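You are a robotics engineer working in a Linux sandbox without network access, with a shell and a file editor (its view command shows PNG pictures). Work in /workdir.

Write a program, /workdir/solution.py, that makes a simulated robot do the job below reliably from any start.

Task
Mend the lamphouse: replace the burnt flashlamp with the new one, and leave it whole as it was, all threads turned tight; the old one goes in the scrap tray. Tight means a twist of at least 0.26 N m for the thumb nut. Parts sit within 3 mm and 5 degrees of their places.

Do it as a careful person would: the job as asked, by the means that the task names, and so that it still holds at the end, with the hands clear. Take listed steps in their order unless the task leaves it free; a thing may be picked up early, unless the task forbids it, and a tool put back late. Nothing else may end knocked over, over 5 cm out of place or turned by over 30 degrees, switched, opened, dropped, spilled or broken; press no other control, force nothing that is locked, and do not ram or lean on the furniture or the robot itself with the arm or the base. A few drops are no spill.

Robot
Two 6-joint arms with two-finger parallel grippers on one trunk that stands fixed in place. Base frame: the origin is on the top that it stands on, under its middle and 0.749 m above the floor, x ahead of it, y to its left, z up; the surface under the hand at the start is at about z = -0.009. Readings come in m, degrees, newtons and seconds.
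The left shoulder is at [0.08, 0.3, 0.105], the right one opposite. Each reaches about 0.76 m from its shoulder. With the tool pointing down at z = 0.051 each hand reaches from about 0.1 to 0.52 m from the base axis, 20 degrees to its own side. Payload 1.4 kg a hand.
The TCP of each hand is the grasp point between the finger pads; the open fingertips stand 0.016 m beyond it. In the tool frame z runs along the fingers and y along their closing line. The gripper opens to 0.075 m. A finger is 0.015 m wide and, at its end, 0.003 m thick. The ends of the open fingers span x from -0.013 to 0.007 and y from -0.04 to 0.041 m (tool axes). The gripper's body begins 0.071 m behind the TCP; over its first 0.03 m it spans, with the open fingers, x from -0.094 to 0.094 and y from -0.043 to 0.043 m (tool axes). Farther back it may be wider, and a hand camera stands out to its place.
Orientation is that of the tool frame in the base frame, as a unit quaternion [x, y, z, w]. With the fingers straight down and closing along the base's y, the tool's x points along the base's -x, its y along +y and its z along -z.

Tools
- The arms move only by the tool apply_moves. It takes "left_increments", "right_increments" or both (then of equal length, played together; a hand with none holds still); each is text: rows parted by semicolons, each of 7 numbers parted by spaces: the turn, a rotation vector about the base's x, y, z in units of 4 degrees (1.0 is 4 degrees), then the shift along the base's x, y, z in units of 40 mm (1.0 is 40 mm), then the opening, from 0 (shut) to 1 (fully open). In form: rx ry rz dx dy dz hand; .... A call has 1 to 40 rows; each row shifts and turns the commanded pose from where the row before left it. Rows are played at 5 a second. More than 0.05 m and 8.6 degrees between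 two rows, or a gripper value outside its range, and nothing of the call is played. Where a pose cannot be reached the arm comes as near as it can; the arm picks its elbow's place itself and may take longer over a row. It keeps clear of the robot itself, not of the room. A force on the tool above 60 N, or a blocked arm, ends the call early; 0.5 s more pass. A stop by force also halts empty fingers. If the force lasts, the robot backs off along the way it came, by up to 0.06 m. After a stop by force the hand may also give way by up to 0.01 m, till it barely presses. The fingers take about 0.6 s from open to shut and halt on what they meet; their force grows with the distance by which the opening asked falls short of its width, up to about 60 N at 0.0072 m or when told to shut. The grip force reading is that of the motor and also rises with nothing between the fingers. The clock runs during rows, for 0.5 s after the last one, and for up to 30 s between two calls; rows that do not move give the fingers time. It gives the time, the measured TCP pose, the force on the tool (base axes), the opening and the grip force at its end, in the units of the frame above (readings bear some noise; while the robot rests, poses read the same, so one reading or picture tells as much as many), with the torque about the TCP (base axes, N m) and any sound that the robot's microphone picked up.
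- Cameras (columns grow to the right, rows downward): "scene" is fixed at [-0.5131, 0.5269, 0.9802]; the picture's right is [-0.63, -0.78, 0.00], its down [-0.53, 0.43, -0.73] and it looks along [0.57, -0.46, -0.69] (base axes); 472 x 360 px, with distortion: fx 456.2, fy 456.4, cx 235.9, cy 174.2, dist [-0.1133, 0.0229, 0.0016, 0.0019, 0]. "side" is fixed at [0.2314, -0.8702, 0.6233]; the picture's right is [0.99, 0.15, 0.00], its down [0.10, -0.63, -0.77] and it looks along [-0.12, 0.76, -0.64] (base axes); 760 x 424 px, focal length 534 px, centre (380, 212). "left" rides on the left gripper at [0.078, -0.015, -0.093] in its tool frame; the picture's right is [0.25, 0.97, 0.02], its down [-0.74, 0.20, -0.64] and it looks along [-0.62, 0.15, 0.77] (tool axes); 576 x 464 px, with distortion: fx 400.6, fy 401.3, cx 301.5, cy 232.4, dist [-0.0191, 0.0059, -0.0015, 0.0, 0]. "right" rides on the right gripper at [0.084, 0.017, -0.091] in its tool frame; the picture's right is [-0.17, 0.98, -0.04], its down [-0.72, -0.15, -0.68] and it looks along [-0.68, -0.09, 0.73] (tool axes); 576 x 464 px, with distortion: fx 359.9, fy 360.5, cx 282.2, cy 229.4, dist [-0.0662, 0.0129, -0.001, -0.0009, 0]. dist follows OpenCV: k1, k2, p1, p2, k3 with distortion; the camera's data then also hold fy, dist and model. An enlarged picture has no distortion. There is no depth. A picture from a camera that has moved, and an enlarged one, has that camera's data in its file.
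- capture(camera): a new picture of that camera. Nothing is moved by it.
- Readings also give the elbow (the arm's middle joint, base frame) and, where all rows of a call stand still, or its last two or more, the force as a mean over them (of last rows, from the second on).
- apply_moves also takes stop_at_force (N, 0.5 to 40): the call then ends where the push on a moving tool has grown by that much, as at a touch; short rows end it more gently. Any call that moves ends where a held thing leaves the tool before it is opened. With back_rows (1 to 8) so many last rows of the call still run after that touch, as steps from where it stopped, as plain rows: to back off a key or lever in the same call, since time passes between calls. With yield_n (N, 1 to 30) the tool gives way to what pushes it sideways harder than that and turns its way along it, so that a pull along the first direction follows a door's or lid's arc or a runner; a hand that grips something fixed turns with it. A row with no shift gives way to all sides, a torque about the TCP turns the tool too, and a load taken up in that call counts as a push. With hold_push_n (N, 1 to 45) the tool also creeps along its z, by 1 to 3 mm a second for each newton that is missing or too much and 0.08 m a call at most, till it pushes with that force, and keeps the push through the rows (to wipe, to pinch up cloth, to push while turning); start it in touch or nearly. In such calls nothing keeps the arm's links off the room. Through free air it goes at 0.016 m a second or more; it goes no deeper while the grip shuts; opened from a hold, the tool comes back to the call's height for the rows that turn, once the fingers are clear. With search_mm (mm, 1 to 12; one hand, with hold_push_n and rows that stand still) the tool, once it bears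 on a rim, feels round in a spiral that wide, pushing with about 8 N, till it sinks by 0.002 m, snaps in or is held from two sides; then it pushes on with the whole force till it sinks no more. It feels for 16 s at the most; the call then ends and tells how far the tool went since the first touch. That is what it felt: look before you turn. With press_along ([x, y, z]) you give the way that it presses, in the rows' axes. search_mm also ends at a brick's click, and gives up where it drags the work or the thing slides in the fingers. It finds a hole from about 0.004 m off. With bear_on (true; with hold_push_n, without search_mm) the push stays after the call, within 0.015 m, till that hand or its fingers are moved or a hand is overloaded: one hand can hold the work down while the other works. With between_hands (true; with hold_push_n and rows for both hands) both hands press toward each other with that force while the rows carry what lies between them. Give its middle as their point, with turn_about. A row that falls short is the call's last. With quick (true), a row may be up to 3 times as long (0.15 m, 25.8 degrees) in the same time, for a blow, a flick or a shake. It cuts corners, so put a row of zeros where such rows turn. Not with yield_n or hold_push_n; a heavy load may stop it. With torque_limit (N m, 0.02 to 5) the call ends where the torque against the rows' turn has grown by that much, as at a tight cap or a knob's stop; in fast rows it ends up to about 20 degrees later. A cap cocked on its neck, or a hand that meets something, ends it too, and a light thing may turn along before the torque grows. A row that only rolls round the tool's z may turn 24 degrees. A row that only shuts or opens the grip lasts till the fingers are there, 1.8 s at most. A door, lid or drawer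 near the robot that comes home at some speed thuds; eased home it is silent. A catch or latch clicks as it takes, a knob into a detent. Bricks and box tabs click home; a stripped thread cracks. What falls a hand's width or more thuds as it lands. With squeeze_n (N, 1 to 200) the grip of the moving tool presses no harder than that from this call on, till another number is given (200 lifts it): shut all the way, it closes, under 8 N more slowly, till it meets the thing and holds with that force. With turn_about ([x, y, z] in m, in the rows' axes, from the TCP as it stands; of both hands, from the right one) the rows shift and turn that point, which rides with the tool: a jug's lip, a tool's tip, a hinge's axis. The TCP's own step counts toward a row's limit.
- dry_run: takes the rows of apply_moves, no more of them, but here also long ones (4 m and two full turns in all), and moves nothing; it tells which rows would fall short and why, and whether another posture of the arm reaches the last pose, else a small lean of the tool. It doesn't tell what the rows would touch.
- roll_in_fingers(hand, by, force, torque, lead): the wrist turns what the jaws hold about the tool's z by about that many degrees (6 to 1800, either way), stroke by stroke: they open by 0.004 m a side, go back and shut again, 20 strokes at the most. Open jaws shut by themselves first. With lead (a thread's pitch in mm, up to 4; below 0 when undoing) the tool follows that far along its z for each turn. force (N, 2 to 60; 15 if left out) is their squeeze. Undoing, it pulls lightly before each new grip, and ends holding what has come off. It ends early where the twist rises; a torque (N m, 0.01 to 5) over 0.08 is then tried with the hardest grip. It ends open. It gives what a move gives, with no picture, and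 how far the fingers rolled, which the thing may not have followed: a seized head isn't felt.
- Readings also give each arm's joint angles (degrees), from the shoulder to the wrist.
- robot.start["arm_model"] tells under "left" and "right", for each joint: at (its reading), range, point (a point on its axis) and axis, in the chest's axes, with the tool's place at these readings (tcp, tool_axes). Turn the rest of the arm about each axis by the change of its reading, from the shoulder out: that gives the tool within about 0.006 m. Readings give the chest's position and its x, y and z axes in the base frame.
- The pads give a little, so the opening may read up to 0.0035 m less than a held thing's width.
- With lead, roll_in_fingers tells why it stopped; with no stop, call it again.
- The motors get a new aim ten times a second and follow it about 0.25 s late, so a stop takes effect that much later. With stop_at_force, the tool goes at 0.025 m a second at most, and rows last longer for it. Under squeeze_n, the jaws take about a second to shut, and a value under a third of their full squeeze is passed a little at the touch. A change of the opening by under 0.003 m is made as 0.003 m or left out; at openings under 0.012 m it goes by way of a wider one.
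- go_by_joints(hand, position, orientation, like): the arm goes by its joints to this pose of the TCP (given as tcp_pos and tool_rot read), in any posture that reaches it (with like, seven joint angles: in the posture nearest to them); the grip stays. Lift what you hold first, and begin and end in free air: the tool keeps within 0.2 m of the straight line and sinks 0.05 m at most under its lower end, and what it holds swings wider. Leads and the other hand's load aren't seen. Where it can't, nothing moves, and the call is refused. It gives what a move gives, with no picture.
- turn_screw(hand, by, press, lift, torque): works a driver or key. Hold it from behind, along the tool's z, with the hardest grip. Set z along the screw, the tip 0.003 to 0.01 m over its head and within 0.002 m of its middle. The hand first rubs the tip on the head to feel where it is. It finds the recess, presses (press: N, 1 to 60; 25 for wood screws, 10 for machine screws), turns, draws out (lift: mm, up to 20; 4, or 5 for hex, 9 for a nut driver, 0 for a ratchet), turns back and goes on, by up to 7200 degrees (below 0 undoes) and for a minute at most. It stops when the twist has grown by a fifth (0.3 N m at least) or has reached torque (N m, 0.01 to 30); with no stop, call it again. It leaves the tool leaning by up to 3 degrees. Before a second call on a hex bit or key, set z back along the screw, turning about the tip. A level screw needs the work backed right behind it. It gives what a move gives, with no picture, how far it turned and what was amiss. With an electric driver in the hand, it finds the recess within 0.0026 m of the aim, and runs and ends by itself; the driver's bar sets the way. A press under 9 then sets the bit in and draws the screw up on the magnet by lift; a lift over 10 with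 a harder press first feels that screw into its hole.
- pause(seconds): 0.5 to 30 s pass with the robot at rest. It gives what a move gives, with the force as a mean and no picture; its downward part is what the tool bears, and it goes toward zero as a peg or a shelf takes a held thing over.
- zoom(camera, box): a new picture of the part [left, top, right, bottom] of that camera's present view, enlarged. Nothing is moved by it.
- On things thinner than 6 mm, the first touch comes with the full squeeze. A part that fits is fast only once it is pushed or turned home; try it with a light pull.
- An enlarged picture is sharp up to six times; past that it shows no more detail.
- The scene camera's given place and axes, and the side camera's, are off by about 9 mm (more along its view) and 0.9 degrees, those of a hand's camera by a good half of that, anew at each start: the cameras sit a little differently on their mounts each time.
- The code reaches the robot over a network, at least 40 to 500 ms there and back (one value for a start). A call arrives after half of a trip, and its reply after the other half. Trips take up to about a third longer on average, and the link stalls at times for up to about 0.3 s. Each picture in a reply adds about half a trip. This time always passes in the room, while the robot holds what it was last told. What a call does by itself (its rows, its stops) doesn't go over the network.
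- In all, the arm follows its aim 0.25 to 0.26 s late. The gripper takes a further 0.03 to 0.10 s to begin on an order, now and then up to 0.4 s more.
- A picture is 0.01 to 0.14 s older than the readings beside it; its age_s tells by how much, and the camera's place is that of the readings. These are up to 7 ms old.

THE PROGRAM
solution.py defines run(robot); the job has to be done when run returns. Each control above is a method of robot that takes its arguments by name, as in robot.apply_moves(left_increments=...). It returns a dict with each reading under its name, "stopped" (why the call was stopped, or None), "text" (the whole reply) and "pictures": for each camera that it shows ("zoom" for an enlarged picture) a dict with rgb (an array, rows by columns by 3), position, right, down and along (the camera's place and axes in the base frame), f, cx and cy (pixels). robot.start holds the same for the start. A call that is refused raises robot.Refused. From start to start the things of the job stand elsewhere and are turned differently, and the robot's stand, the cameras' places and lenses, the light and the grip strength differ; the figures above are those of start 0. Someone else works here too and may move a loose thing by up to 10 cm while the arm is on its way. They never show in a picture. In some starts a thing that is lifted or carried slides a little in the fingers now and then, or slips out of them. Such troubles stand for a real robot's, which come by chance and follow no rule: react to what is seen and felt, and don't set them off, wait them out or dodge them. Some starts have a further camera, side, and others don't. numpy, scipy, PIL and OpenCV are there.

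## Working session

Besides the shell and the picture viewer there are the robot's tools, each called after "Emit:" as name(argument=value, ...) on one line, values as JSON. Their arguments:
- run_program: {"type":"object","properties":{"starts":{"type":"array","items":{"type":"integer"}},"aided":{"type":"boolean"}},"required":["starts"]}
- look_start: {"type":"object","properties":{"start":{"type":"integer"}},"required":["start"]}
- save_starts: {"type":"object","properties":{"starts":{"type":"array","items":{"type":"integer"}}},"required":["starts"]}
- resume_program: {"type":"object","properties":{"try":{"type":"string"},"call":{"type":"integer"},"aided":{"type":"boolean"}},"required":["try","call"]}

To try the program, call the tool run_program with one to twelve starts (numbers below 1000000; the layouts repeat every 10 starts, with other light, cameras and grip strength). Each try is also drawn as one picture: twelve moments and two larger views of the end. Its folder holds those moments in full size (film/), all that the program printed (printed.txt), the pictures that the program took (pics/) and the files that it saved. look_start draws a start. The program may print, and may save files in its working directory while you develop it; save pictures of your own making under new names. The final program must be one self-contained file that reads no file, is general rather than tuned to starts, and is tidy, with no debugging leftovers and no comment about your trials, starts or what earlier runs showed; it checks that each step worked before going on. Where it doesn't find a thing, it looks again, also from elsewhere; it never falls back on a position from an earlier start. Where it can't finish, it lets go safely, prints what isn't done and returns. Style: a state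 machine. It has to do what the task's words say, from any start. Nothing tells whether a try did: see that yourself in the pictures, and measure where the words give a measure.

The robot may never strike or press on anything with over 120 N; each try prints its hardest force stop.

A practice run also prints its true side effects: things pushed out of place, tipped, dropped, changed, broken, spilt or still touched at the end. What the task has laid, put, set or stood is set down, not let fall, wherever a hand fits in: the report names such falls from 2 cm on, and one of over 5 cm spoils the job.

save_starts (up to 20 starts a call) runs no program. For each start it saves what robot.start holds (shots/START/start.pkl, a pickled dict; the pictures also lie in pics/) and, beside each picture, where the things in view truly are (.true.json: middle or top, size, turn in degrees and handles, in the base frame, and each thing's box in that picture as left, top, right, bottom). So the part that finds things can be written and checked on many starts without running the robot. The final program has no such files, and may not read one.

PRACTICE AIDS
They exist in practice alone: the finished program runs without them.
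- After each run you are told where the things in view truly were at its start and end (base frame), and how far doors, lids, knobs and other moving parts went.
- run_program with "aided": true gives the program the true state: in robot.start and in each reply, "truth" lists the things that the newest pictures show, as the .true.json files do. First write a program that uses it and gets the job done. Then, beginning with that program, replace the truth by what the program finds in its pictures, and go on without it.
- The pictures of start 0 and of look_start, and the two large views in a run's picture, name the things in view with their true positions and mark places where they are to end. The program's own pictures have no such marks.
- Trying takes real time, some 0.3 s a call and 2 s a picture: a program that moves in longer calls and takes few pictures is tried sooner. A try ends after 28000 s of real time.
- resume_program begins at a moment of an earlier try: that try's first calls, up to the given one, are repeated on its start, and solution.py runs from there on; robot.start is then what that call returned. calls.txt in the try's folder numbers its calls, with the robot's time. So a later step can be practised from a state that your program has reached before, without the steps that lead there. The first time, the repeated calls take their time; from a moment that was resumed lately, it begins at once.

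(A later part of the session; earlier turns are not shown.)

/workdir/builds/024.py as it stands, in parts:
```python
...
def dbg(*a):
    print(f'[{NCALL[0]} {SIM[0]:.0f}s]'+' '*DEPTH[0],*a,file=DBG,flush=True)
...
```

Emit:
run_program(starts=[40,41,42,43,45,46,47,48,49], aided=true)

```text
start 40: the program crashed; ended at 3 s after 5 calls; force stops 0; side effects: none; picture: runs/024_start40/film.png
truly, at the start (base frame, m): lamphouse body middle [0.197, -0.145, 0.033], turned -71.0 degrees; new flashlamp middle [0.114, 0.125, 0.012], turned 58.0 degrees; reflector hood middle [0.197, -0.145, 0.04], turned -71.0 degrees; clamp plate middle [0.197, -0.145, 0.064], turned -71.0 degrees; thumb nut middle [0.169, -0.062, 0.073], turned 103.0 degrees; thumb nut middle [0.226, -0.227, 0.072], turned -31.0 degrees; scrap top [0.269, -0.371, -0.005], turned -78.0 degrees; scrap tray middle [0.269, -0.371, 0.005], turned -78.0 degrees; leaflet middle [0.379, -0.069, 0.124], turned -81.0 degrees; leaflet middle [0.567, 0.015, 0.124], turned 99.0 degrees; lamp cradle middle [0.114, 0.125, 0.001], turned -122.0 degrees; white flat box left lid wing middle [0.705, 0.168, -0.007], turned to 0.0 degrees (shut 90.0, open 0.0); cage parts tray middle [0.528, 0.611, 0.008], turned -81.0 degrees; white flat box lid flap middle [0.782, 0.275, -0.007], turned to 0.0 degrees (shut 90.0, open 0.0); white flat box left back ear middle [0.711, 0.062, -0.007], turned to 0.0 degrees (shut 90.0, open 0.0); white flat box lid middle [0.796, 0.179, -0.007], turned to 0.0 degrees (shut 90.0, open 0.0)
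truly, at the end (base frame, m): lamphouse body middle [0.197, -0.145, 0.033], turned -71.0 degrees; new flashlamp middle [0.114, 0.125, 0.012], turned 58.0 degrees; reflector hood middle [0.197, -0.145, 0.04], turned -71.0 degrees; clamp plate middle [0.197, -0.145, 0.064], turned -71.0 degrees; thumb nut middle [0.169, -0.062, 0.073], turned 103.0 degrees; thumb nut middle [0.226, -0.227, 0.072], turned -31.0 degrees; scrap top [0.269, -0.371, -0.005], turned -78.0 degrees; scrap tray middle [0.269, -0.371, 0.005], turned -78.0 degrees; leaflet middle [0.379, -0.069, 0.124], turned -81.0 degrees; leaflet middle [0.567, 0.015, 0.124], turned 99.0 degrees; lamp cradle middle [0.114, 0.125, 0.001], turned -122.0 degrees; white flat box left lid wing middle [0.705, 0.168, -0.007], turned to 0.0 degrees (shut 90.0, open 0.0); cage parts tray middle [0.528, 0.611, 0.008], turned -81.0 degrees; white flat box lid flap middle [0.782, 0.275, -0.007], turned to 0.0 degrees (shut 90.0, open 0.0); white flat box left back ear middle [0.711, 0.062, -0.007], turned to 0.0 degrees (shut 90.0, open 0.0); white flat box lid middle [0.796, 0.179, -0.007], turned to 0.0 degrees (shut 90.0, open 0.0)
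truly, parts that move: white flat box left lid wing turns from 90 (shut) to 0 (open) degrees: 0 at the start, 0 to 0 on the way, 0 at the end; white flat box lid flap turns from 90 (shut) to 0 (open) degrees: 0 at the start, 0 to 0 on the way, 0 at the end; white flat box left back ear turns from 90 (shut) to 0 (open) degrees: 0 at the start, 0 to 0 on the way, 0 at the end; white flat box lid turns from 90 (shut) to 0 (open) degrees: 0 at the start, 0 to 0 on the way, 0 at the end
sim 2.2 calls 5 real 2 cpu 0
Traceback (most recent call last):
  File "solution.py", line 2410, in run
    JOB[0].run()
    ~~~~~~~~~~^^
  File "solution.py", line 2282, in run
    self.step()
    ~~~~~~~~~^^
  File "solution.py", line 2402, in _s
    DEPTH[0]=0; compare(self); dbg('=====',self.state,self.STATES[self.state][0],'failures',self.failures,'scale %.3f'%self.room.body.scale())
                               ~~~^^^^^^^^^^^^^^^^^^^^^^^^^^^^^^^^^^^^^^^^^^^^^^^^^^^^^^^^^^^^^^^^^^^^^^^^^^^^^^^^^^^^^^^^^^^^^^^^^^^^^^^^^^^^
  File "solution.py", line 2297, in dbg
    print(f'[{NCALL[0]} {SIM[0]:.0f}s]'+' '*DEPTH[0],*a,file=DBG,flush=True)
    ~~~~~^^^^^^^^^^^^^^^^^^^^^^^^^^^^^^^^^^^^^^^^^^^^^^^^^^^^^^^^^^^^^^^^^^^
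TypeError: print() got an unexpected keyword argument 'file'

During handling of the above exception, another exception occurred:

Traceback (most recent call last):
  File "solution.py", line 2412, in run
    except Exception: dbg(_tb.format_exc()); print(_tb.format_exc()[-150:])
                      ~~~^^^^^^^^^^^^^^^^^^
  File "solution.py", line 2297, in dbg
    print(f'[{NCALL[0]} {SIM[0]:.0f}s]'+' '*DEPTH[0],*a,file=DBG,flush=True)
    ~~~~~^^^^^^^^^^^^^^^^^^^^^^^^^^^^^^^^^^^^^^^^^^^^^^^^^^^^^^^^^^^^^^^^^^^
TypeError: print() got an unexpected keyword argument 'file'

During handling of the above exception, another exception occurred:

Traceback (most recent call last):
  File "solution.py", line 2415, in run
    if not _os.environ.get('DBG'): dump()
                                   ~~~~^^
  File "solution.py", line 2316, in dump
    def dump(): _pk.dump(LOG,open('log.pkl','wb')); dbg('real s',int(_tm.time()-T0),'cpu',int(_tm.process_time()))
                                                    ~~~^^^^^^^^^^^^^^^^^^^^^^^^^^^^^^^^^^^^^^^^^^^^^^^^^^^^^^^^^^^
  File "solution.py", line 2297, in dbg
    print(f'[{NCALL[0]} {SIM[0]:.0f}s]'+' '*DEPTH[0],*a,file=DBG,flush=True)
    ~~~~~^^^^^^^^^^^^^^^^^^^^^^^^^^^^^^^^^^^^^^^^^^^^^^^^^^^^^^^^^^^^^^^^^^^
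TypeError: print() got an unexpected keyword argument 'file'

start 41: the program crashed; ended at 3 s after 5 calls; force stops 0; side effects: none; picture: runs/024_start41/film.png
truly, at the start (base frame, m): lamphouse body middle [0.182, 0.236, 0.028], turned -112.0 degrees; new flashlamp middle [0.244, 0.429, 0.009], turned 28.0 degrees; reflector hood middle [0.182, 0.236, 0.035], turned -112.0 degrees; clamp plate middle [0.182, 0.236, 0.057], turned -112.0 degrees; thumb nut middle [0.211, 0.309, 0.063], turned -112.0 degrees; thumb nut middle [0.152, 0.163, 0.064], turned 12.0 degrees; scrap top [0.163, -0.085, -0.006], turned -101.0 degrees; leaflet middle [0.378, 0.164, 0.123], turned -102.0 degrees; lamp cradle middle [0.244, 0.428, 0.0], turned -152.0 degrees; leaflet middle [0.584, 0.177, 0.123], turned 78.0 degrees; white tray middle [0.669, -0.435, 0.004], turned 78.0 degrees; scrap tray middle [0.163, -0.085, 0.004], turned -101.0 degrees; grating case middle [0.742, -0.183, 0.004], turned 161.0 degrees; yellow coax plug middle [0.04, -0.433, -0.002], turned -102.0 degrees; white flat box left front ear middle [0.69, -0.039, -0.008], turned to -0.0 degrees (shut 90.0, open 0.0); white flat box inner wall middle [0.778, -0.117, -0.008], turned to 0.0 degrees (shut 90.0, open 0.0)
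truly, at the end (base frame, m): lamphouse body middle [0.182, 0.236, 0.028], turned -112.0 degrees; new flashlamp middle [0.244, 0.429, 0.009], turned 28.0 degrees; reflector hood middle [0.182, 0.236, 0.035], turned -112.0 degrees; clamp plate middle [0.182, 0.236, 0.057], turned -112.0 degrees; thumb nut middle [0.211, 0.309, 0.063], turned -112.0 degrees; thumb nut middle [0.152, 0.163, 0.064], turned 12.0 degrees; scrap top [0.163, -0.085, -0.006], turned -101.0 degrees; leaflet middle [0.378, 0.164, 0.123], turned -102.0 degrees; lamp cradle middle [0.244, 0.428, 0.0], turned -152.0 degrees; leaflet middle [0.584, 0.177, 0.123], turned 78.0 degrees; white tray middle [0.669, -0.435, 0.004], turned 78.0 degrees; scrap tray middle [0.163, -0.085, 0.004], turned -101.0 degrees; grating case middle [0.742, -0.183, 0.004], turned 161.0 degrees; yellow coax plug middle [0.04, -0.433, -0.002], turned -102.0 degrees; white flat box left front ear middle [0.69, -0.039, -0.008], turned to -0.0 degrees (shut 90.0, open 0.0); white flat box inner wall middle [0.778, -0.117, -0.008], turned to 0.0 degrees (shut 90.0, open 0.0)
truly, parts that move: white flat box left front ear turns from 90 (shut) to 0 (open) degrees: -0 at the start, -0 to -0 on the way, -0 at the end; white flat box inner wall turns from 90 (shut) to 0 (open) degrees: 0 at the start, 0 to 0 on the way, 0 at the end
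sim 2.3 calls 5 real 3 cpu 0
Traceback (most recent call last):
  File "solution.py", line 2410, in run
    JOB[0].run()
    ~~~~~~~~~~^^
  File "solution.py", line 2282, in run
    self.step()
    ~~~~~~~~~^^
  File "solution.py", line 2402, in _s
    DEPTH[0]=0; compare(self); dbg('=====',self.state,self.STATES[self.state][0],'failures',self.failures,'scale %.3f'%self.room.body.scale())
                               ~~~^^^^^^^^^^^^^^^^^^^^^^^^^^^^^^^^^^^^^^^^^^^^^^^^^^^^^^^^^^^^^^^^^^^^^^^^^^^^^^^^^^^^^^^^^^^^^^^^^^^^^^^^^^^^
  File "solution.py", line 2297, in dbg
    print(f'[{NCALL[0]} {SIM[0]:.0f}s]'+' '*DEPTH[0],*a,file=DBG,flush=True)
    ~~~~~^^^^^^^^^^^^^^^^^^^^^^^^^^^^^^^^^^^^^^^^^^^^^^^^^^^^^^^^^^^^^^^^^^^
TypeError: print() got an unexpected keyword argument 'file'

During handling of the above exception, another exception occurred:

Traceback (most recent call last):
  File "solution.py", line 2412, in run
    except Exception: dbg(_tb.format_exc()); print(_tb.format_exc()[-150:])
                      ~~~^^^^^^^^^^^^^^^^^^
  File "solution.py", line 2297, in dbg
    print(f'[{NCALL[0]} {SIM[0]:.0f}s]'+' '*DEPTH[0],*a,file=DBG,flush=True)
    ~~~~~^^^^^^^^^^^^^^^^^^^^^^^^^^^^^^^^^^^^^^^^^^^^^^^^^^^^^^^^^^^^^^^^^^^
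TypeError: print() got an unexpected keyword argument 'file'

During handling of the above exception, another exception occurred:

Traceback (most recent call last):
  File "solution.py", line 2415, in run
    if not _os.environ.get('DBG'): dump()
                                   ~~~~^^
  File "solution.py", line 2316, in dump
    def dump(): _pk.dump(LOG,open('log.pkl','wb')); dbg('real s',int(_tm.time()-T0),'cpu',int(_tm.process_time()))
                                                    ~~~^^^^^^^^^^^^^^^^^^^^^^^^^^^^^^^^^^^^^^^^^^^^^^^^^^^^^^^^^^^
  File "solution.py", line 2297, in dbg
    print(f'[{NCALL[0]} {SIM[0]:.0f}s]'+' '*DEPTH[0],*a,file=DBG,flush=True)
    ~~~~~^^^^^^^^^^^^^^^^^^^^^^^^^^^^^^^^^^^^^^^^^^^^^^^^^^^^^^^^^^^^^^^^^^^
TypeError: print() got an unexpected keyword argument 'file'

start 42: the program crashed; ended at 3 s after 5 calls; force stops 0; side effects: none; picture: runs/024_start42/film.png
truly, at the start (base frame, m): lamphouse body middle [0.153, 0.0, 0.036], turned -82.0 degrees; new flashlamp middle [0.186, 0.252, 0.015], turned 129.0 degrees; reflector hood middle [0.153, 0.0, 0.044], turned -82.0 degrees; clamp plate middle [0.153, 0.0, 0.068], turned -82.0 degrees; thumb nut middle [0.14, 0.089, 0.078], turned -164.0 degrees; thumb nut middle [0.166, -0.088, 0.077], turned 45.0 degrees; scrap top [0.239, -0.321, -0.002], turned -78.0 degrees; lamp cradle middle [0.187, 0.252, 0.004], turned -51.0 degrees; scrap tray middle [0.239, -0.321, 0.007], turned -78.0 degrees; leaflet middle [0.353, -0.034, 0.127], turned -81.0 degrees; leaflet middle [0.541, 0.052, 0.127], turned 99.0 degrees; cage parts tray middle [0.443, 0.607, 0.012], turned -112.0 degrees; white flat box left lid wing middle [0.677, 0.206, -0.005], turned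 to 0.0 degrees (shut 90.0, open 0.0)
truly, at the end (base frame, m): lamphouse body middle [0.153, 0.0, 0.036], turned -82.0 degrees; new flashlamp middle [0.186, 0.252, 0.015], turned 129.0 degrees; reflector hood middle [0.153, 0.0, 0.044], turned -82.0 degrees; clamp plate middle [0.153, 0.0, 0.068], turned -82.0 degrees; thumb nut middle [0.14, 0.089, 0.078], turned -164.0 degrees; thumb nut middle [0.166, -0.088, 0.077], turned 45.0 degrees; scrap top [0.239, -0.321, -0.002], turned -78.0 degrees; lamp cradle middle [0.187, 0.252, 0.004], turned -51.0 degrees; scrap tray middle [0.239, -0.321, 0.007], turned -78.0 degrees; leaflet middle [0.353, -0.034, 0.127], turned -81.0 degrees; leaflet middle [0.541, 0.052, 0.127], turned 99.0 degrees; cage parts tray middle [0.443, 0.607, 0.012], turned -112.0 degrees; white flat box left lid wing middle [0.677, 0.206, -0.005], turned to 0.0 degrees (shut 90.0, open 0.0)
truly, parts that move: white flat box left lid wing turns from 90 (shut) to 0 (open) degrees: 0 at the start, 0 to 0 on the way, 0 at the end
sim 2.2 calls 5 real 3 cpu 0
Traceback (most recent call last):
  File "solution.py", line 2410, in run
    JOB[0].run()
    ~~~~~~~~~~^^
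  File "solution.py", line 2282, in run
    self.step()
    ~~~~~~~~~^^
  File "solution.py", line 2402, in _s
    DEPTH[0]=0; compare(self); dbg('=====',self.state,self.STATES[self.state][0],'failures',self.failures,'scale %.3f'%self.room.body.scale())
                               ~~~^^^^^^^^^^^^^^^^^^^^^^^^^^^^^^^^^^^^^^^^^^^^^^^^^^^^^^^^^^^^^^^^^^^^^^^^^^^^^^^^^^^^^^^^^^^^^^^^^^^^^^^^^^^^
  File "solution.py", line 2297, in dbg
    print(f'[{NCALL[0]} {SIM[0]:.0f}s]'+' '*DEPTH[0],*a,file=DBG,flush=True)
    ~~~~~^^^^^^^^^^^^^^^^^^^^^^^^^^^^^^^^^^^^^^^^^^^^^^^^^^^^^^^^^^^^^^^^^^^
TypeError: print() got an unexpected keyword argument 'file'

During handling of the above exception, another exception occurred:

Traceback (most recent call last):
  File "solution.py", line 2412, in run
    except Exception: dbg(_tb.format_exc()); print(_tb.format_exc()[-150:])
                      ~~~^^^^^^^^^^^^^^^^^^
  File "solution.py", line 2297, in dbg
    print(f'[{NCALL[0]} {SIM[0]:.0f}s]'+' '*DEPTH[0],*a,file=DBG,flush=True)
    ~~~~~^^^^^^^^^^^^^^^^^^^^^^^^^^^^^^^^^^^^^^^^^^^^^^^^^^^^^^^^^^^^^^^^^^^
TypeError: print() got an unexpected keyword argument 'file'

During handling of the above exception, another exception occurred:

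Traceback (most recent call last):
  File "solution.py", line 2415, in run
    if not _os.environ.get('DBG'): dump()
                                   ~~~~^^
  File "solution.py", line 2316, in dump
    def dump(): _pk.dump(LOG,open('log.pkl','wb')); dbg('real s',int(_tm.time()-T0),'cpu',int(_tm.process_time()))
                                                    ~~~^^^^^^^^^^^^^^^^^^^^^^^^^^^^^^^^^^^^^^^^^^^^^^^^^^^^^^^^^^^
  File "solution.py", line 2297, in dbg
    print(f'[{NCALL[0]} {SIM[0]:.0f}s]'+' '*DEPTH[0],*a,file=DBG,flush=True)
    ~~~~~^^^^^^^^^^^^^^^^^^^^^^^^^^^^^^^^^^^^^^^^^^^^^^^^^^^^^^^^^^^^^^^^^^^
TypeError: print() got an unexpected keyword argument 'file'

start 43: the program crashed; ended at 3 s after 5 calls; force stops 0; side effects: none; picture: runs/024_start43/film.png
truly, at the start (base frame, m): lamphouse body middle [0.16, 0.123, 0.04], turned -100.0 degrees; new flashlamp middle [0.212, 0.374, 0.018], turned 72.0 degrees; reflector hood middle [0.16, 0.123, 0.048], turned -100.0 degrees; clamp plate middle [0.16, 0.123, 0.073], turned -100.0 degrees; thumb nut middle [0.175, 0.213, 0.082], turned 171.0 degrees; thumb nut middle [0.145, 0.033, 0.08], turned -100.0 degrees; scrap top [0.18, -0.135, 0.0], turned -96.0 degrees; lamp cradle middle [0.213, 0.374, 0.007], turned -108.0 degrees; leaflet middle [0.389, 0.102, 0.129], turned -101.0 degrees; scrap tray middle [0.18, -0.135, 0.01], turned -96.0 degrees; leaflet middle [0.595, 0.117, 0.129], turned 79.0 degrees; white flat box left front ear middle [0.703, -0.098, -0.002], turned to -0.0 degrees (shut 90.0, open 0.0); white tray middle [0.67, -0.544, 0.011], turned 52.0 degrees; grating case middle [0.774, -0.256, 0.011], turned -160.0 degrees; yellow coax plug middle [0.057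, -0.498, 0.003], turned -101.0 degrees; white flat box inner wall middle [0.792, -0.174, -0.002], turned to 0.0 degrees (shut 90.0, open 0.0)
truly, at the end (base frame, m): lamphouse body middle [0.16, 0.123, 0.04], turned -100.0 degrees; new flashlamp middle [0.212, 0.374, 0.018], turned 72.0 degrees; reflector hood middle [0.16, 0.123, 0.048], turned -100.0 degrees; clamp plate middle [0.16, 0.123, 0.073], turned -100.0 degrees; thumb nut middle [0.175, 0.213, 0.082], turned 171.0 degrees; thumb nut middle [0.145, 0.033, 0.08], turned -100.0 degrees; scrap top [0.18, -0.135, 0.0], turned -96.0 degrees; lamp cradle middle [0.213, 0.374, 0.007], turned -108.0 degrees; leaflet middle [0.389, 0.102, 0.129], turned -101.0 degrees; scrap tray middle [0.18, -0.135, 0.01], turned -96.0 degrees; leaflet middle [0.595, 0.117, 0.129], turned 79.0 degrees; white flat box left front ear middle [0.703, -0.098, -0.002], turned to -0.0 degrees (shut 90.0, open 0.0); white tray middle [0.67, -0.544, 0.011], turned 52.0 degrees; grating case middle [0.774, -0.256, 0.011], turned -160.0 degrees; yellow coax plug middle [0.057, -0.498, 0.003], turned -101.0 degrees; white flat box inner wall middle [0.792, -0.174, -0.002], turned to 0.0 degrees (shut 90.0, open 0.0)
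truly, parts that move: white flat box left front ear turns from 90 (shut) to 0 (open) degrees: -0 at the start, -0 to -0 on the way, -0 at the end; white flat box inner wall turns from 90 (shut) to 0 (open) degrees: 0 at the start, 0 to 0 on the way, 0 at the end
sim 2.6 calls 5 real 3 cpu 0
Traceback (most recent call last):
  File "solution.py", line 2410, in run
    JOB[0].run()
    ~~~~~~~~~~^^
  File "solution.py", line 2282, in run
    self.step()
    ~~~~~~~~~^^
  File "solution.py", line 2402, in _s
    DEPTH[0]=0; compare(self); dbg('=====',self.state,self.STATES[self.state][0],'failures',self.failures,'scale %.3f'%self.room.body.scale())
                               ~~~^^^^^^^^^^^^^^^^^^^^^^^^^^^^^^^^^^^^^^^^^^^^^^^^^^^^^^^^^^^^^^^^^^^^^^^^^^^^^^^^^^^^^^^^^^^^^^^^^^^^^^^^^^^^
  File "solution.py", line 2297, in dbg
    print(f'[{NCALL[0]} {SIM[0]:.0f}s]'+' '*DEPTH[0],*a,file=DBG,flush=True)
    ~~~~~^^^^^^^^^^^^^^^^^^^^^^^^^^^^^^^^^^^^^^^^^^^^^^^^^^^^^^^^^^^^^^^^^^^
TypeError: print() got an unexpected keyword argument 'file'

During handling of the above exception, another exception occurred:

Traceback (most recent call last):
  File "solution.py", line 2412, in run
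    except Exception: dbg(_tb.format_exc()); print(_tb.format_exc()[-150:])
                      ~~~^^^^^^^^^^^^^^^^^^
  File "solution.py", line 2297, in dbg
    print(f'[{NCALL[0]} {SIM[0]:.0f}s]'+' '*DEPTH[0],*a,file=DBG,flush=True)
    ~~~~~^^^^^^^^^^^^^^^^^^^^^^^^^^^^^^^^^^^^^^^^^^^^^^^^^^^^^^^^^^^^^^^^^^^
TypeError: print() got an unexpected keyword argument 'file'

During handling of the above exception, another exception occurred:

Traceback (most recent call last):
  File "solution.py", line 2415, in run
    if not _os.environ.get('DBG'): dump()
                                   ~~~~^^
  File "solution.py", line 2316, in dump
    def dump(): _pk.dump(LOG,open('log.pkl','wb')); dbg('real s',int(_tm.time()-T0),'cpu',int(_tm.process_time()))
                                                    ~~~^^^^^^^^^^^^^^^^^^^^^^^^^^^^^^^^^^^^^^^^^^^^^^^^^^^^^^^^^^^
  File "solution.py", line 2297, in dbg
    print(f'[{NCALL[0]} {SIM[0]:.0f}s]'+' '*DEPTH[0],*a,file=DBG,flush=True)
    ~~~~~^^^^^^^^^^^^^^^^^^^^^^^^^^^^^^^^^^^^^^^^^^^^^^^^^^^^^^^^^^^^^^^^^^^
TypeError: print() got an unexpected keyword argument 'file'

start 45: the program crashed; ended at 2 s after 5 calls; force stops 0; side effects: none; picture: runs/024_start45/film.png
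truly, at the start (base frame, m): lamphouse body middle [0.186, 0.088, 0.034], turned -91.0 degrees; new flashlamp middle [0.187, 0.361, 0.015], turned 99.0 degrees; reflector hood middle [0.186, 0.088, 0.041], turned -91.0 degrees; clamp plate middle [0.186, 0.089, 0.063], turned -91.0 degrees; thumb nut middle [0.188, 0.169, 0.069], turned -91.0 degrees; thumb nut middle [0.185, 0.008, 0.07], turned 151.0 degrees; scrap top [0.206, -0.189, 0.0], turned -92.0 degrees; lamp cradle middle [0.187, 0.361, 0.005], turned -81.0 degrees; scrap tray middle [0.206, -0.189, 0.01], turned -92.0 degrees; leaflet middle [0.378, 0.084, 0.128], turned -92.0 degrees; leaflet middle [0.579, 0.13, 0.128], turned 88.0 degrees; yellow coax plug middle [0.144, -0.561, 0.003], turned -92.0 degrees; white tray middle [0.765, -0.458, 0.011], turned 88.0 degrees; yellow coax plug middle [0.142, -0.613, 0.003], turned -92.0 degrees
truly, at the end (base frame, m): lamphouse body middle [0.186, 0.088, 0.034], turned -91.0 degrees; new flashlamp middle [0.187, 0.361, 0.015], turned 99.0 degrees; reflector hood middle [0.186, 0.088, 0.041], turned -91.0 degrees; clamp plate middle [0.186, 0.089, 0.063], turned -91.0 degrees; thumb nut middle [0.188, 0.169, 0.069], turned -91.0 degrees; thumb nut middle [0.185, 0.008, 0.07], turned 151.0 degrees; scrap top [0.206, -0.189, 0.0], turned -92.0 degrees; lamp cradle middle [0.187, 0.361, 0.005], turned -81.0 degrees; scrap tray middle [0.206, -0.189, 0.01], turned -92.0 degrees; leaflet middle [0.378, 0.084, 0.128], turned -92.0 degrees; leaflet middle [0.579, 0.13, 0.128], turned 88.0 degrees; yellow coax plug middle [0.144, -0.561, 0.003], turned -92.0 degrees; white tray middle [0.765, -0.458, 0.011], turned 88.0 degrees; yellow coax plug middle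 [0.142, -0.613, 0.003], turned -92.0 degrees
sim 1.7 calls 5 real 2 cpu 0
Traceback (most recent call last):
  File "solution.py", line 2410, in run
    JOB[0].run()
    ~~~~~~~~~~^^
  File "solution.py", line 2282, in run
    self.step()
    ~~~~~~~~~^^
  File "solution.py", line 2402, in _s
    DEPTH[0]=0; compare(self); dbg('=====',self.state,self.STATES[self.state][0],'failures',self.failures,'scale %.3f'%self.room.body.scale())
                               ~~~^^^^^^^^^^^^^^^^^^^^^^^^^^^^^^^^^^^^^^^^^^^^^^^^^^^^^^^^^^^^^^^^^^^^^^^^^^^^^^^^^^^^^^^^^^^^^^^^^^^^^^^^^^^^
  File "solution.py", line 2297, in dbg
    print(f'[{NCALL[0]} {SIM[0]:.0f}s]'+' '*DEPTH[0],*a,file=DBG,flush=True)
    ~~~~~^^^^^^^^^^^^^^^^^^^^^^^^^^^^^^^^^^^^^^^^^^^^^^^^^^^^^^^^^^^^^^^^^^^
TypeError: print() got an unexpected keyword argument 'file'

During handling of the above exception, another exception occurred:

Traceback (most recent call last):
  File "solution.py", line 2412, in run
    except Exception: dbg(_tb.format_exc()); print(_tb.format_exc()[-150:])
                      ~~~^^^^^^^^^^^^^^^^^^
  File "solution.py", line 2297, in dbg
    print(f'[{NCALL[0]} {SIM[0]:.0f}s]'+' '*DEPTH[0],*a,file=DBG,flush=True)
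    ~~~~~^^^^^^^^^^^^^^^^^^^^^^^^^^^^^^^^^^^^^^^^^^^^^^^^^^^^^^^^^^^^^^^^^^^
TypeError: print() got an unexpected keyword argument 'file'

During handling of the above exception, another exception occurred:

Traceback (most recent call last):
  File "solution.py", line 2415, in run
    if not _os.environ.get('DBG'): dump()
                                   ~~~~^^
  File "solution.py", line 2316, in dump
    def dump(): _pk.dump(LOG,open('log.pkl','wb')); dbg('real s',int(_tm.time()-T0),'cpu',int(_tm.process_time()))
                                                    ~~~^^^^^^^^^^^^^^^^^^^^^^^^^^^^^^^^^^^^^^^^^^^^^^^^^^^^^^^^^^^
  File "solution.py", line 2297, in dbg
    print(f'[{NCALL[0]} {SIM[0]:.0f}s]'+' '*DEPTH[0],*a,file=DBG,flush=True)
    ~~~~~^^^^^^^^^^^^^^^^^^^^^^^^^^^^^^^^^^^^^^^^^^^^^^^^^^^^^^^^^^^^^^^^^^^
TypeError: print() got an unexpected keyword argument 'file'

start 46: the program crashed; ended at 2 s after 5 calls; force stops 0; side effects: none; picture: runs/024_start46/film.png
truly, at the start (base frame, m): lamphouse body middle [0.231, 0.127, 0.038], turned -105.0 degrees; new flashlamp middle [0.25, 0.413, 0.016], turned 79.0 degrees; reflector hood middle [0.231, 0.127, 0.046], turned -105.0 degrees; clamp plate middle [0.231, 0.127, 0.071], turned -105.0 degrees; thumb nut middle [0.254, 0.215, 0.078], turned -105.0 degrees; thumb nut middle [0.208, 0.039, 0.079], turned -126.0 degrees; scrap top [0.189, -0.157, -0.001], turned -94.0 degrees; lamp cradle middle [0.251, 0.412, 0.006], turned -101.0 degrees; leaflet middle [0.395, 0.089, 0.127], turned -101.0 degrees; scrap tray middle [0.189, -0.157, 0.009], turned -94.0 degrees; leaflet middle [0.6, 0.105, 0.127], turned 79.0 degrees; white flat box left front ear middle [0.71, -0.109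, -0.004], turned to -0.0 degrees (shut 90.0, open 0.0); grating case middle [0.783, -0.252, 0.008], turned 172.0 degrees; yellow coax plug middle [0.067, -0.513, 0.002], turned -101.0 degrees; white tray middle [0.742, -0.517, 0.011], turned 112.0 degrees; white flat box inner wall middle [0.799, -0.185, -0.004], turned to 0.0 degrees (shut 90.0, open 0.0)
truly, at the end (base frame, m): lamphouse body middle [0.231, 0.127, 0.038], turned -105.0 degrees; new flashlamp middle [0.25, 0.413, 0.016], turned 79.0 degrees; reflector hood middle [0.231, 0.127, 0.046], turned -105.0 degrees; clamp plate middle [0.231, 0.127, 0.071], turned -105.0 degrees; thumb nut middle [0.254, 0.215, 0.078], turned -105.0 degrees; thumb nut middle [0.208, 0.039, 0.079], turned -126.0 degrees; scrap top [0.189, -0.157, -0.001], turned -94.0 degrees; lamp cradle middle [0.251, 0.412, 0.006], turned -101.0 degrees; leaflet middle [0.395, 0.089, 0.127], turned -101.0 degrees; scrap tray middle [0.189, -0.157, 0.009], turned -94.0 degrees; leaflet middle [0.6, 0.105, 0.127], turned 79.0 degrees; white flat box left front ear middle [0.71, -0.109, -0.004], turned to -0.0 degrees (shut 90.0, open 0.0); grating case middle [0.783, -0.252, 0.008], turned 172.0 degrees; yellow coax plug middle [0.067, -0.513, 0.002], turned -101.0 degrees; white tray middle [0.742, -0.517, 0.011], turned 112.0 degrees; white flat box inner wall middle [0.799, -0.185, -0.004], turned to 0.0 degrees (shut 90.0, open 0.0)
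truly, parts that move: white flat box left front ear turns from 90 (shut) to 0 (open) degrees: -0 at the start, -0 to -0 on the way, -0 at the end; white flat box inner wall turns from 90 (shut) to 0 (open) degrees: 0 at the start, 0 to 0 on the way, 0 at the end
sim 1.7 calls 5 real 2 cpu 0
Traceback (most recent call last):
  File "solution.py", line 2410, in run
    JOB[0].run()
    ~~~~~~~~~~^^
  File "solution.py", line 2282, in run
    self.step()
    ~~~~~~~~~^^
  File "solution.py", line 2402, in _s
    DEPTH[0]=0; compare(self); dbg('=====',self.state,self.STATES[self.state][0],'failures',self.failures,'scale %.3f'%self.room.body.scale())
                               ~~~^^^^^^^^^^^^^^^^^^^^^^^^^^^^^^^^^^^^^^^^^^^^^^^^^^^^^^^^^^^^^^^^^^^^^^^^^^^^^^^^^^^^^^^^^^^^^^^^^^^^^^^^^^^^
  File "solution.py", line 2297, in dbg
    print(f'[{NCALL[0]} {SIM[0]:.0f}s]'+' '*DEPTH[0],*a,file=DBG,flush=True)
    ~~~~~^^^^^^^^^^^^^^^^^^^^^^^^^^^^^^^^^^^^^^^^^^^^^^^^^^^^^^^^^^^^^^^^^^^
TypeError: print() got an unexpected keyword argument 'file'

During handling of the above exception, another exception occurred:

Traceback (most recent call last):
  File "solution.py", line 2412, in run
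    except Exception: dbg(_tb.format_exc()); print(_tb.format_exc()[-150:])
                      ~~~^^^^^^^^^^^^^^^^^^
  File "solution.py", line 2297, in dbg
    print(f'[{NCALL[0]} {SIM[0]:.0f}s]'+' '*DEPTH[0],*a,file=DBG,flush=True)
    ~~~~~^^^^^^^^^^^^^^^^^^^^^^^^^^^^^^^^^^^^^^^^^^^^^^^^^^^^^^^^^^^^^^^^^^^
TypeError: print() got an unexpected keyword argument 'file'

During handling of the above exception, another exception occurred:

Traceback (most recent call last):
  File "solution.py", line 2415, in run
    if not _os.environ.get('DBG'): dump()
                                   ~~~~^^
  File "solution.py", line 2316, in dump
    def dump(): _pk.dump(LOG,open('log.pkl','wb')); dbg('real s',int(_tm.time()-T0),'cpu',int(_tm.process_time()))
                                                    ~~~^^^^^^^^^^^^^^^^^^^^^^^^^^^^^^^^^^^^^^^^^^^^^^^^^^^^^^^^^^^
  File "solution.py", line 2297, in dbg
    print(f'[{NCALL[0]} {SIM[0]:.0f}s]'+' '*DEPTH[0],*a,file=DBG,flush=True)
    ~~~~~^^^^^^^^^^^^^^^^^^^^^^^^^^^^^^^^^^^^^^^^^^^^^^^^^^^^^^^^^^^^^^^^^^^
TypeError: print() got an unexpected keyword argument 'file'

start 47: the program crashed; ended at 3 s after 5 calls; force stops 0; side effects: none; picture: runs/024_start47/film.png
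truly, at the start (base frame, m): lamphouse body middle [0.135, 0.062, 0.032], turned -102.0 degrees; new flashlamp middle [0.196, 0.397, 0.011], turned 110.0 degrees; reflector hood middle [0.135, 0.062, 0.04], turned -102.0 degrees; clamp plate middle [0.135, 0.062, 0.064], turned -102.0 degrees; thumb nut middle [0.154, 0.147, 0.071], turned -102.0 degrees; thumb nut middle [0.116, -0.024, 0.072], turned 102.0 degrees; scrap top [0.207, -0.234, -0.005], turned -93.0 degrees; lamp cradle middle [0.196, 0.396, 0.001], turned -70.0 degrees; scrap tray middle [0.207, -0.234, 0.005], turned -93.0 degrees; leaflet middle [0.373, 0.061, 0.123], turned -91.0 degrees; leaflet middle [0.573, 0.112, 0.123], turned 89.0 degrees; white tray middle [0.773, -0.471, 0.007], turned 89.0 degrees; grating case middle [0.814, -0.25, 0.005], turned 125.0 degrees
truly, at the end (base frame, m): lamphouse body middle [0.135, 0.062, 0.032], turned -102.0 degrees; new flashlamp middle [0.196, 0.397, 0.011], turned 110.0 degrees; reflector hood middle [0.135, 0.062, 0.04], turned -102.0 degrees; clamp plate middle [0.135, 0.062, 0.064], turned -102.0 degrees; thumb nut middle [0.154, 0.147, 0.071], turned -102.0 degrees; thumb nut middle [0.116, -0.024, 0.072], turned 102.0 degrees; scrap top [0.207, -0.234, -0.005], turned -93.0 degrees; lamp cradle middle [0.196, 0.396, 0.001], turned -70.0 degrees; scrap tray middle [0.207, -0.234, 0.005], turned -93.0 degrees; leaflet middle [0.373, 0.061, 0.123], turned -91.0 degrees; leaflet middle [0.573, 0.112, 0.123], turned 89.0 degrees; white tray middle [0.773, -0.471, 0.007], turned 89.0 degrees; grating case middle [0.814, -0.25, 0.005], turned 125.0 degrees
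sim 2.1 calls 5 real 2 cpu 0
Traceback (most recent call last):
  File "solution.py", line 2410, in run
    JOB[0].run()
    ~~~~~~~~~~^^
  File "solution.py", line 2282, in run
    self.step()
    ~~~~~~~~~^^
  File "solution.py", line 2402, in _s
    DEPTH[0]=0; compare(self); dbg('=====',self.state,self.STATES[self.state][0],'failures',self.failures,'scale %.3f'%self.room.body.scale())
                               ~~~^^^^^^^^^^^^^^^^^^^^^^^^^^^^^^^^^^^^^^^^^^^^^^^^^^^^^^^^^^^^^^^^^^^^^^^^^^^^^^^^^^^^^^^^^^^^^^^^^^^^^^^^^^^^
  File "solution.py", line 2297, in dbg
    print(f'[{NCALL[0]} {SIM[0]:.0f}s]'+' '*DEPTH[0],*a,file=DBG,flush=True)
    ~~~~~^^^^^^^^^^^^^^^^^^^^^^^^^^^^^^^^^^^^^^^^^^^^^^^^^^^^^^^^^^^^^^^^^^^
TypeError: print() got an unexpected keyword argument 'file'

During handling of the above exception, another exception occurred:

Traceback (most recent call last):
  File "solution.py", line 2412, in run
    except Exception: dbg(_tb.format_exc()); print(_tb.format_exc()[-150:])
                      ~~~^^^^^^^^^^^^^^^^^^
  File "solution.py", line 2297, in dbg
    print(f'[{NCALL[0]} {SIM[0]:.0f}s]'+' '*DEPTH[0],*a,file=DBG,flush=True)
    ~~~~~^^^^^^^^^^^^^^^^^^^^^^^^^^^^^^^^^^^^^^^^^^^^^^^^^^^^^^^^^^^^^^^^^^^
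TypeError: print() got an unexpected keyword argument 'file'

During handling of the above exception, another exception occurred:

Traceback (most recent call last):
  File "solution.py", line 2415, in run
    if not _os.environ.get('DBG'): dump()
                                   ~~~~^^
  File "solution.py", line 2316, in dump
    def dump(): _pk.dump(LOG,open('log.pkl','wb')); dbg('real s',int(_tm.time()-T0),'cpu',int(_tm.process_time()))
                                                    ~~~^^^^^^^^^^^^^^^^^^^^^^^^^^^^^^^^^^^^^^^^^^^^^^^^^^^^^^^^^^^
  File "solution.py", line 2297, in dbg
    print(f'[{NCALL[0]} {SIM[0]:.0f}s]'+' '*DEPTH[0],*a,file=DBG,flush=True)
    ~~~~~^^^^^^^^^^^^^^^^^^^^^^^^^^^^^^^^^^^^^^^^^^^^^^^^^^^^^^^^^^^^^^^^^^^
TypeError: print() got an unexpected keyword argument 'file'

start 48: the program crashed; ended at 3 s after 5 calls; force stops 0; side effects: none; picture: runs/024_start48/film.png
truly, at the start (base frame, m): lamphouse body middle [0.207, 0.04, 0.037], turned -103.0 degrees; new flashlamp middle [0.285, 0.358, 0.017], turned 132.0 degrees; reflector hood middle [0.207, 0.04, 0.044], turned -103.0 degrees; clamp plate middle [0.207, 0.04, 0.067], turned -103.0 degrees; thumb nut middle [0.226, 0.122, 0.076], turned 125.0 degrees; thumb nut middle [0.187, -0.042, 0.075], turned 174.0 degrees; scrap top [0.198, -0.227, 0.001], turned -91.0 degrees; lamp cradle middle [0.285, 0.358, 0.007], turned -48.0 degrees; scrap tray middle [0.198, -0.227, 0.011], turned -91.0 degrees; leaflet middle [0.381, 0.045, 0.13], turned -96.0 degrees; leaflet middle [0.584, 0.08, 0.13], turned 84.0 degrees; white flat box left front ear middle [0.713, -0.124, -0.002], turned to -0.0 degrees (shut 90.0, open 0.0); grating case middle [0.807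, -0.316, 0.01], turned 129.0 degrees; yellow coax plug middle [0.109, -0.585, 0.004], turned -96.0 degrees; white flat box inner wall middle [0.809, -0.191, -0.002], turned to 0.0 degrees (shut 90.0, open 0.0); white flat box left side middle [0.724, -0.017, -0.002], turned to -0.0 degrees (shut 90.0, open 0.0)
truly, at the end (base frame, m): lamphouse body middle [0.207, 0.04, 0.037], turned -103.0 degrees; new flashlamp middle [0.285, 0.358, 0.017], turned 132.0 degrees; reflector hood middle [0.207, 0.04, 0.044], turned -103.0 degrees; clamp plate middle [0.207, 0.04, 0.067], turned -103.0 degrees; thumb nut middle [0.226, 0.122, 0.076], turned 125.0 degrees; thumb nut middle [0.187, -0.042, 0.075], turned 174.0 degrees; scrap top [0.198, -0.227, 0.001], turned -91.0 degrees; lamp cradle middle [0.285, 0.358, 0.007], turned -48.0 degrees; scrap tray middle [0.198, -0.227, 0.011], turned -91.0 degrees; leaflet middle [0.381, 0.045, 0.13], turned -96.0 degrees; leaflet middle [0.584, 0.08, 0.13], turned 84.0 degrees; white flat box left front ear middle [0.713, -0.124, -0.002], turned to -0.0 degrees (shut 90.0, open 0.0); grating case middle [0.807, -0.316, 0.01], turned 129.0 degrees; yellow coax plug middle [0.109, -0.585, 0.004], turned -96.0 degrees; white flat box inner wall middle [0.809, -0.191, -0.002], turned to 0.0 degrees (shut 90.0, open 0.0); white flat box left side middle [0.724, -0.017, -0.002], turned to -0.0 degrees (shut 90.0, open 0.0)
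truly, parts that move: white flat box left front ear turns from 90 (shut) to 0 (open) degrees: -0 at the start, -0 to -0 on the way, -0 at the end; white flat box inner wall turns from 90 (shut) to 0 (open) degrees: 0 at the start, 0 to 0 on the way, 0 at the end; white flat box left side turns from 90 (shut) to 0 (open) degrees: -0 at the start, -0 to -0 on the way, -0 at the end
sim 2.2 calls 5 real 3 cpu 0
Traceback (most recent call last):
  File "solution.py", line 2410, in run
    JOB[0].run()
    ~~~~~~~~~~^^
  File "solution.py", line 2282, in run
    self.step()
    ~~~~~~~~~^^
  File "solution.py", line 2402, in _s
    DEPTH[0]=0; compare(self); dbg('=====',self.state,self.STATES[self.state][0],'failures',self.failures,'scale %.3f'%self.room.body.scale())
                               ~~~^^^^^^^^^^^^^^^^^^^^^^^^^^^^^^^^^^^^^^^^^^^^^^^^^^^^^^^^^^^^^^^^^^^^^^^^^^^^^^^^^^^^^^^^^^^^^^^^^^^^^^^^^^^^
  File "solution.py", line 2297, in dbg
    print(f'[{NCALL[0]} {SIM[0]:.0f}s]'+' '*DEPTH[0],*a,file=DBG,flush=True)
    ~~~~~^^^^^^^^^^^^^^^^^^^^^^^^^^^^^^^^^^^^^^^^^^^^^^^^^^^^^^^^^^^^^^^^^^^
TypeError: print() got an unexpected keyword argument 'file'

During handling of the above exception, another exception occurred:

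Traceback (most recent call last):
  File "solution.py", line 2412, in run
    except Exception: dbg(_tb.format_exc()); print(_tb.format_exc()[-150:])
                      ~~~^^^^^^^^^^^^^^^^^^
  File "solution.py", line 2297, in dbg
    print(f'[{NCALL[0]} {SIM[0]:.0f}s]'+' '*DEPTH[0],*a,file=DBG,flush=True)
    ~~~~~^^^^^^^^^^^^^^^^^^^^^^^^^^^^^^^^^^^^^^^^^^^^^^^^^^^^^^^^^^^^^^^^^^^
TypeError: print() got an unexpected keyword argument 'file'

During handling of the above exception, another exception occurred:

Traceback (most recent call last):
  File "solution.py", line 2415, in run
    if not _os.environ.get('DBG'): dump()
                                   ~~~~^^
  File "solution.py", line 2316, in dump
    def dump(): _pk.dump(LOG,open('log.pkl','wb')); dbg('real s',int(_tm.time()-T0),'cpu',int(_tm.process_time()))
                                                    ~~~^^^^^^^^^^^^^^^^^^^^^^^^^^^^^^^^^^^^^^^^^^^^^^^^^^^^^^^^^^^
  File "solution.py", line 2297, in dbg
    print(f'[{NCALL[0]} {SIM[0]:.0f}s]'+' '*DEPTH[0],*a,file=DBG,flush=True)
    ~~~~~^^^^^^^^^^^^^^^^^^^^^^^^^^^^^^^^^^^^^^^^^^^^^^^^^^^^^^^^^^^^^^^^^^^
TypeError: print() got an unexpected keyword argument 'file'

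start 49: the program crashed; ended at 3 s after 5 calls; force stops 0; side effects: none; picture: runs/024_start49/film.png
truly, at the start (base frame, m): lamphouse body middle [0.236, 0.177, 0.037], turned -107.0 degrees; new flashlamp middle [0.23, 0.421, 0.015], turned 56.0 degrees; reflector hood middle [0.236, 0.177, 0.045], turned -107.0 degrees; clamp plate middle [0.236, 0.177, 0.07], turned -107.0 degrees; thumb nut middle [0.262, 0.264, 0.078], turned 35.0 degrees; thumb nut middle [0.209, 0.09, 0.078], turned 35.0 degrees; scrap top [0.168, -0.105, -0.002], turned -105.0 degrees; lamp cradle middle [0.23, 0.421, 0.005], turned -124.0 degrees; leaflet middle [0.395, 0.125, 0.127], turned -105.0 degrees; scrap tray middle [0.168, -0.105, 0.007], turned -105.0 degrees; white tray middle [0.627, -0.511, 0.008], turned 103.0 degrees; leaflet middle [0.601, 0.127, 0.127], turned 75.0 degrees; grating case middle [0.732, -0.283, 0.008], turned 138.0 degrees; white flat box left front ear middle [0.696, -0.094, -0.005], turned to -0.0 degrees (shut 90.0, open 0.0); yellow coax plug middle [0.027, -0.455, 0.001], turned -105.0 degrees; white flat box inner wall middle [0.78, -0.175, -0.005], turned to 0.0 degrees (shut 90.0, open 0.0)
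truly, at the end (base frame, m): lamphouse body middle [0.236, 0.177, 0.037], turned -107.0 degrees; new flashlamp middle [0.23, 0.421, 0.015], turned 56.0 degrees; reflector hood middle [0.236, 0.177, 0.045], turned -107.0 degrees; clamp plate middle [0.236, 0.177, 0.07], turned -107.0 degrees; thumb nut middle [0.262, 0.264, 0.078], turned 35.0 degrees; thumb nut middle [0.209, 0.09, 0.078], turned 35.0 degrees; scrap top [0.168, -0.105, -0.002], turned -105.0 degrees; lamp cradle middle [0.23, 0.421, 0.005], turned -124.0 degrees; leaflet middle [0.395, 0.125, 0.127], turned -105.0 degrees; scrap tray middle [0.168, -0.105, 0.007], turned -105.0 degrees; white tray middle [0.627, -0.511, 0.008], turned 103.0 degrees; leaflet middle [0.601, 0.127, 0.127], turned 75.0 degrees; grating case middle [0.732, -0.283, 0.008], turned 138.0 degrees; white flat box left front ear middle [0.696, -0.094, -0.005], turned to -0.0 degrees (shut 90.0, open 0.0); yellow coax plug middle [0.027, -0.455, 0.001], turned -105.0 degrees; white flat box inner wall middle [0.78, -0.175, -0.005], turned to 0.0 degrees (shut 90.0, open 0.0)
truly, parts that move: white flat box left front ear turns from 90 (shut) to 0 (open) degrees: -0 at the start, -0 to -0 on the way, -0 at the end; white flat box inner wall turns from 90 (shut) to 0 (open) degrees: 0 at the start, 0 to 0 on the way, 0 at the end
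sim 2.0 calls 5 real 3 cpu 0
Traceback (most recent call last):
  File "solution.py", line 2410, in run
    JOB[0].run()
    ~~~~~~~~~~^^
  File "solution.py", line 2282, in run
    self.step()
    ~~~~~~~~~^^
  File "solution.py", line 2402, in _s
    DEPTH[0]=0; compare(self); dbg('=====',self.state,self.STATES[self.state][0],'failures',self.failures,'scale %.3f'%self.room.body.scale())
                               ~~~^^^^^^^^^^^^^^^^^^^^^^^^^^^^^^^^^^^^^^^^^^^^^^^^^^^^^^^^^^^^^^^^^^^^^^^^^^^^^^^^^^^^^^^^^^^^^^^^^^^^^^^^^^^^
  File "solution.py", line 2297, in dbg
    print(f'[{NCALL[0]} {SIM[0]:.0f}s]'+' '*DEPTH[0],*a,file=DBG,flush=True)
    ~~~~~^^^^^^^^^^^^^^^^^^^^^^^^^^^^^^^^^^^^^^^^^^^^^^^^^^^^^^^^^^^^^^^^^^^
TypeError: print() got an unexpected keyword argument 'file'

During handling of the above exception, another exception occurred:

Traceback (most recent call last):
  File "solution.py", line 2412, in run
    except Exception: dbg(_tb.format_exc()); print(_tb.format_exc()[-150:])
                      ~~~^^^^^^^^^^^^^^^^^^
  File "solution.py", line 2297, in dbg
    print(f'[{NCALL[0]} {SIM[0]:.0f}s]'+' '*DEPTH[0],*a,file=DBG,flush=True)
    ~~~~~^^^^^^^^^^^^^^^^^^^^^^^^^^^^^^^^^^^^^^^^^^^^^^^^^^^^^^^^^^^^^^^^^^^
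TypeError: print() got an unexpected keyword argument 'file'

During handling of the above exception, another exception occurred:

Traceback (most recent call last):
  File "solution.py", line 2415, in run
    if not _os.environ.get('DBG'): dump()
                                   ~~~~^^
  File "solution.py", line 2316, in dump
    def dump(): _pk.dump(LOG,open('log.pkl','wb')); dbg('real s',int(_tm.time()-T0),'cpu',int(_tm.process_time()))
                                                    ~~~^^^^^^^^^^^^^^^^^^^^^^^^^^^^^^^^^^^^^^^^^^^^^^^^^^^^^^^^^^^
  File "solution.py", line 2297, in dbg
    print(f'[{NCALL[0]} {SIM[0]:.0f}s]'+' '*DEPTH[0],*a,file=DBG,flush=True)
    ~~~~~^^^^^^^^^^^^^^^^^^^^^^^^^^^^^^^^^^^^^^^^^^^^^^^^^^^^^^^^^^^^^^^^^^^
TypeError: print() got an unexpected keyword argument 'file'
```

```bash
cd /workdir && cat > dev/dr.sh <<'E'
for d in /workdir/runs/$1; do echo "== ${d##*/}"; grep -E "DROP|study|tip_back|TROUBLE|Error" $d/dbg.txt | grep -v "TROUBLE D$" | sed -E 's/ +/ /g; s/ [0-9]+s\]/]/; s/_?thumb_? ?nut//; s/reflector.//; s/\.( |\])/\1/g; s/at \[[^]]*\] //; s/\[ /[/g' | cut -c1-90 | tr '\n' ';'; echo; done
E
bash dev/dr.sh '024*'
```

```text
== 024_start40

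== 024_start41

== 024_start42

== 024_start43

== 024_start45

== 024_start46

== 024_start47

== 024_start48

== 024_start49
```

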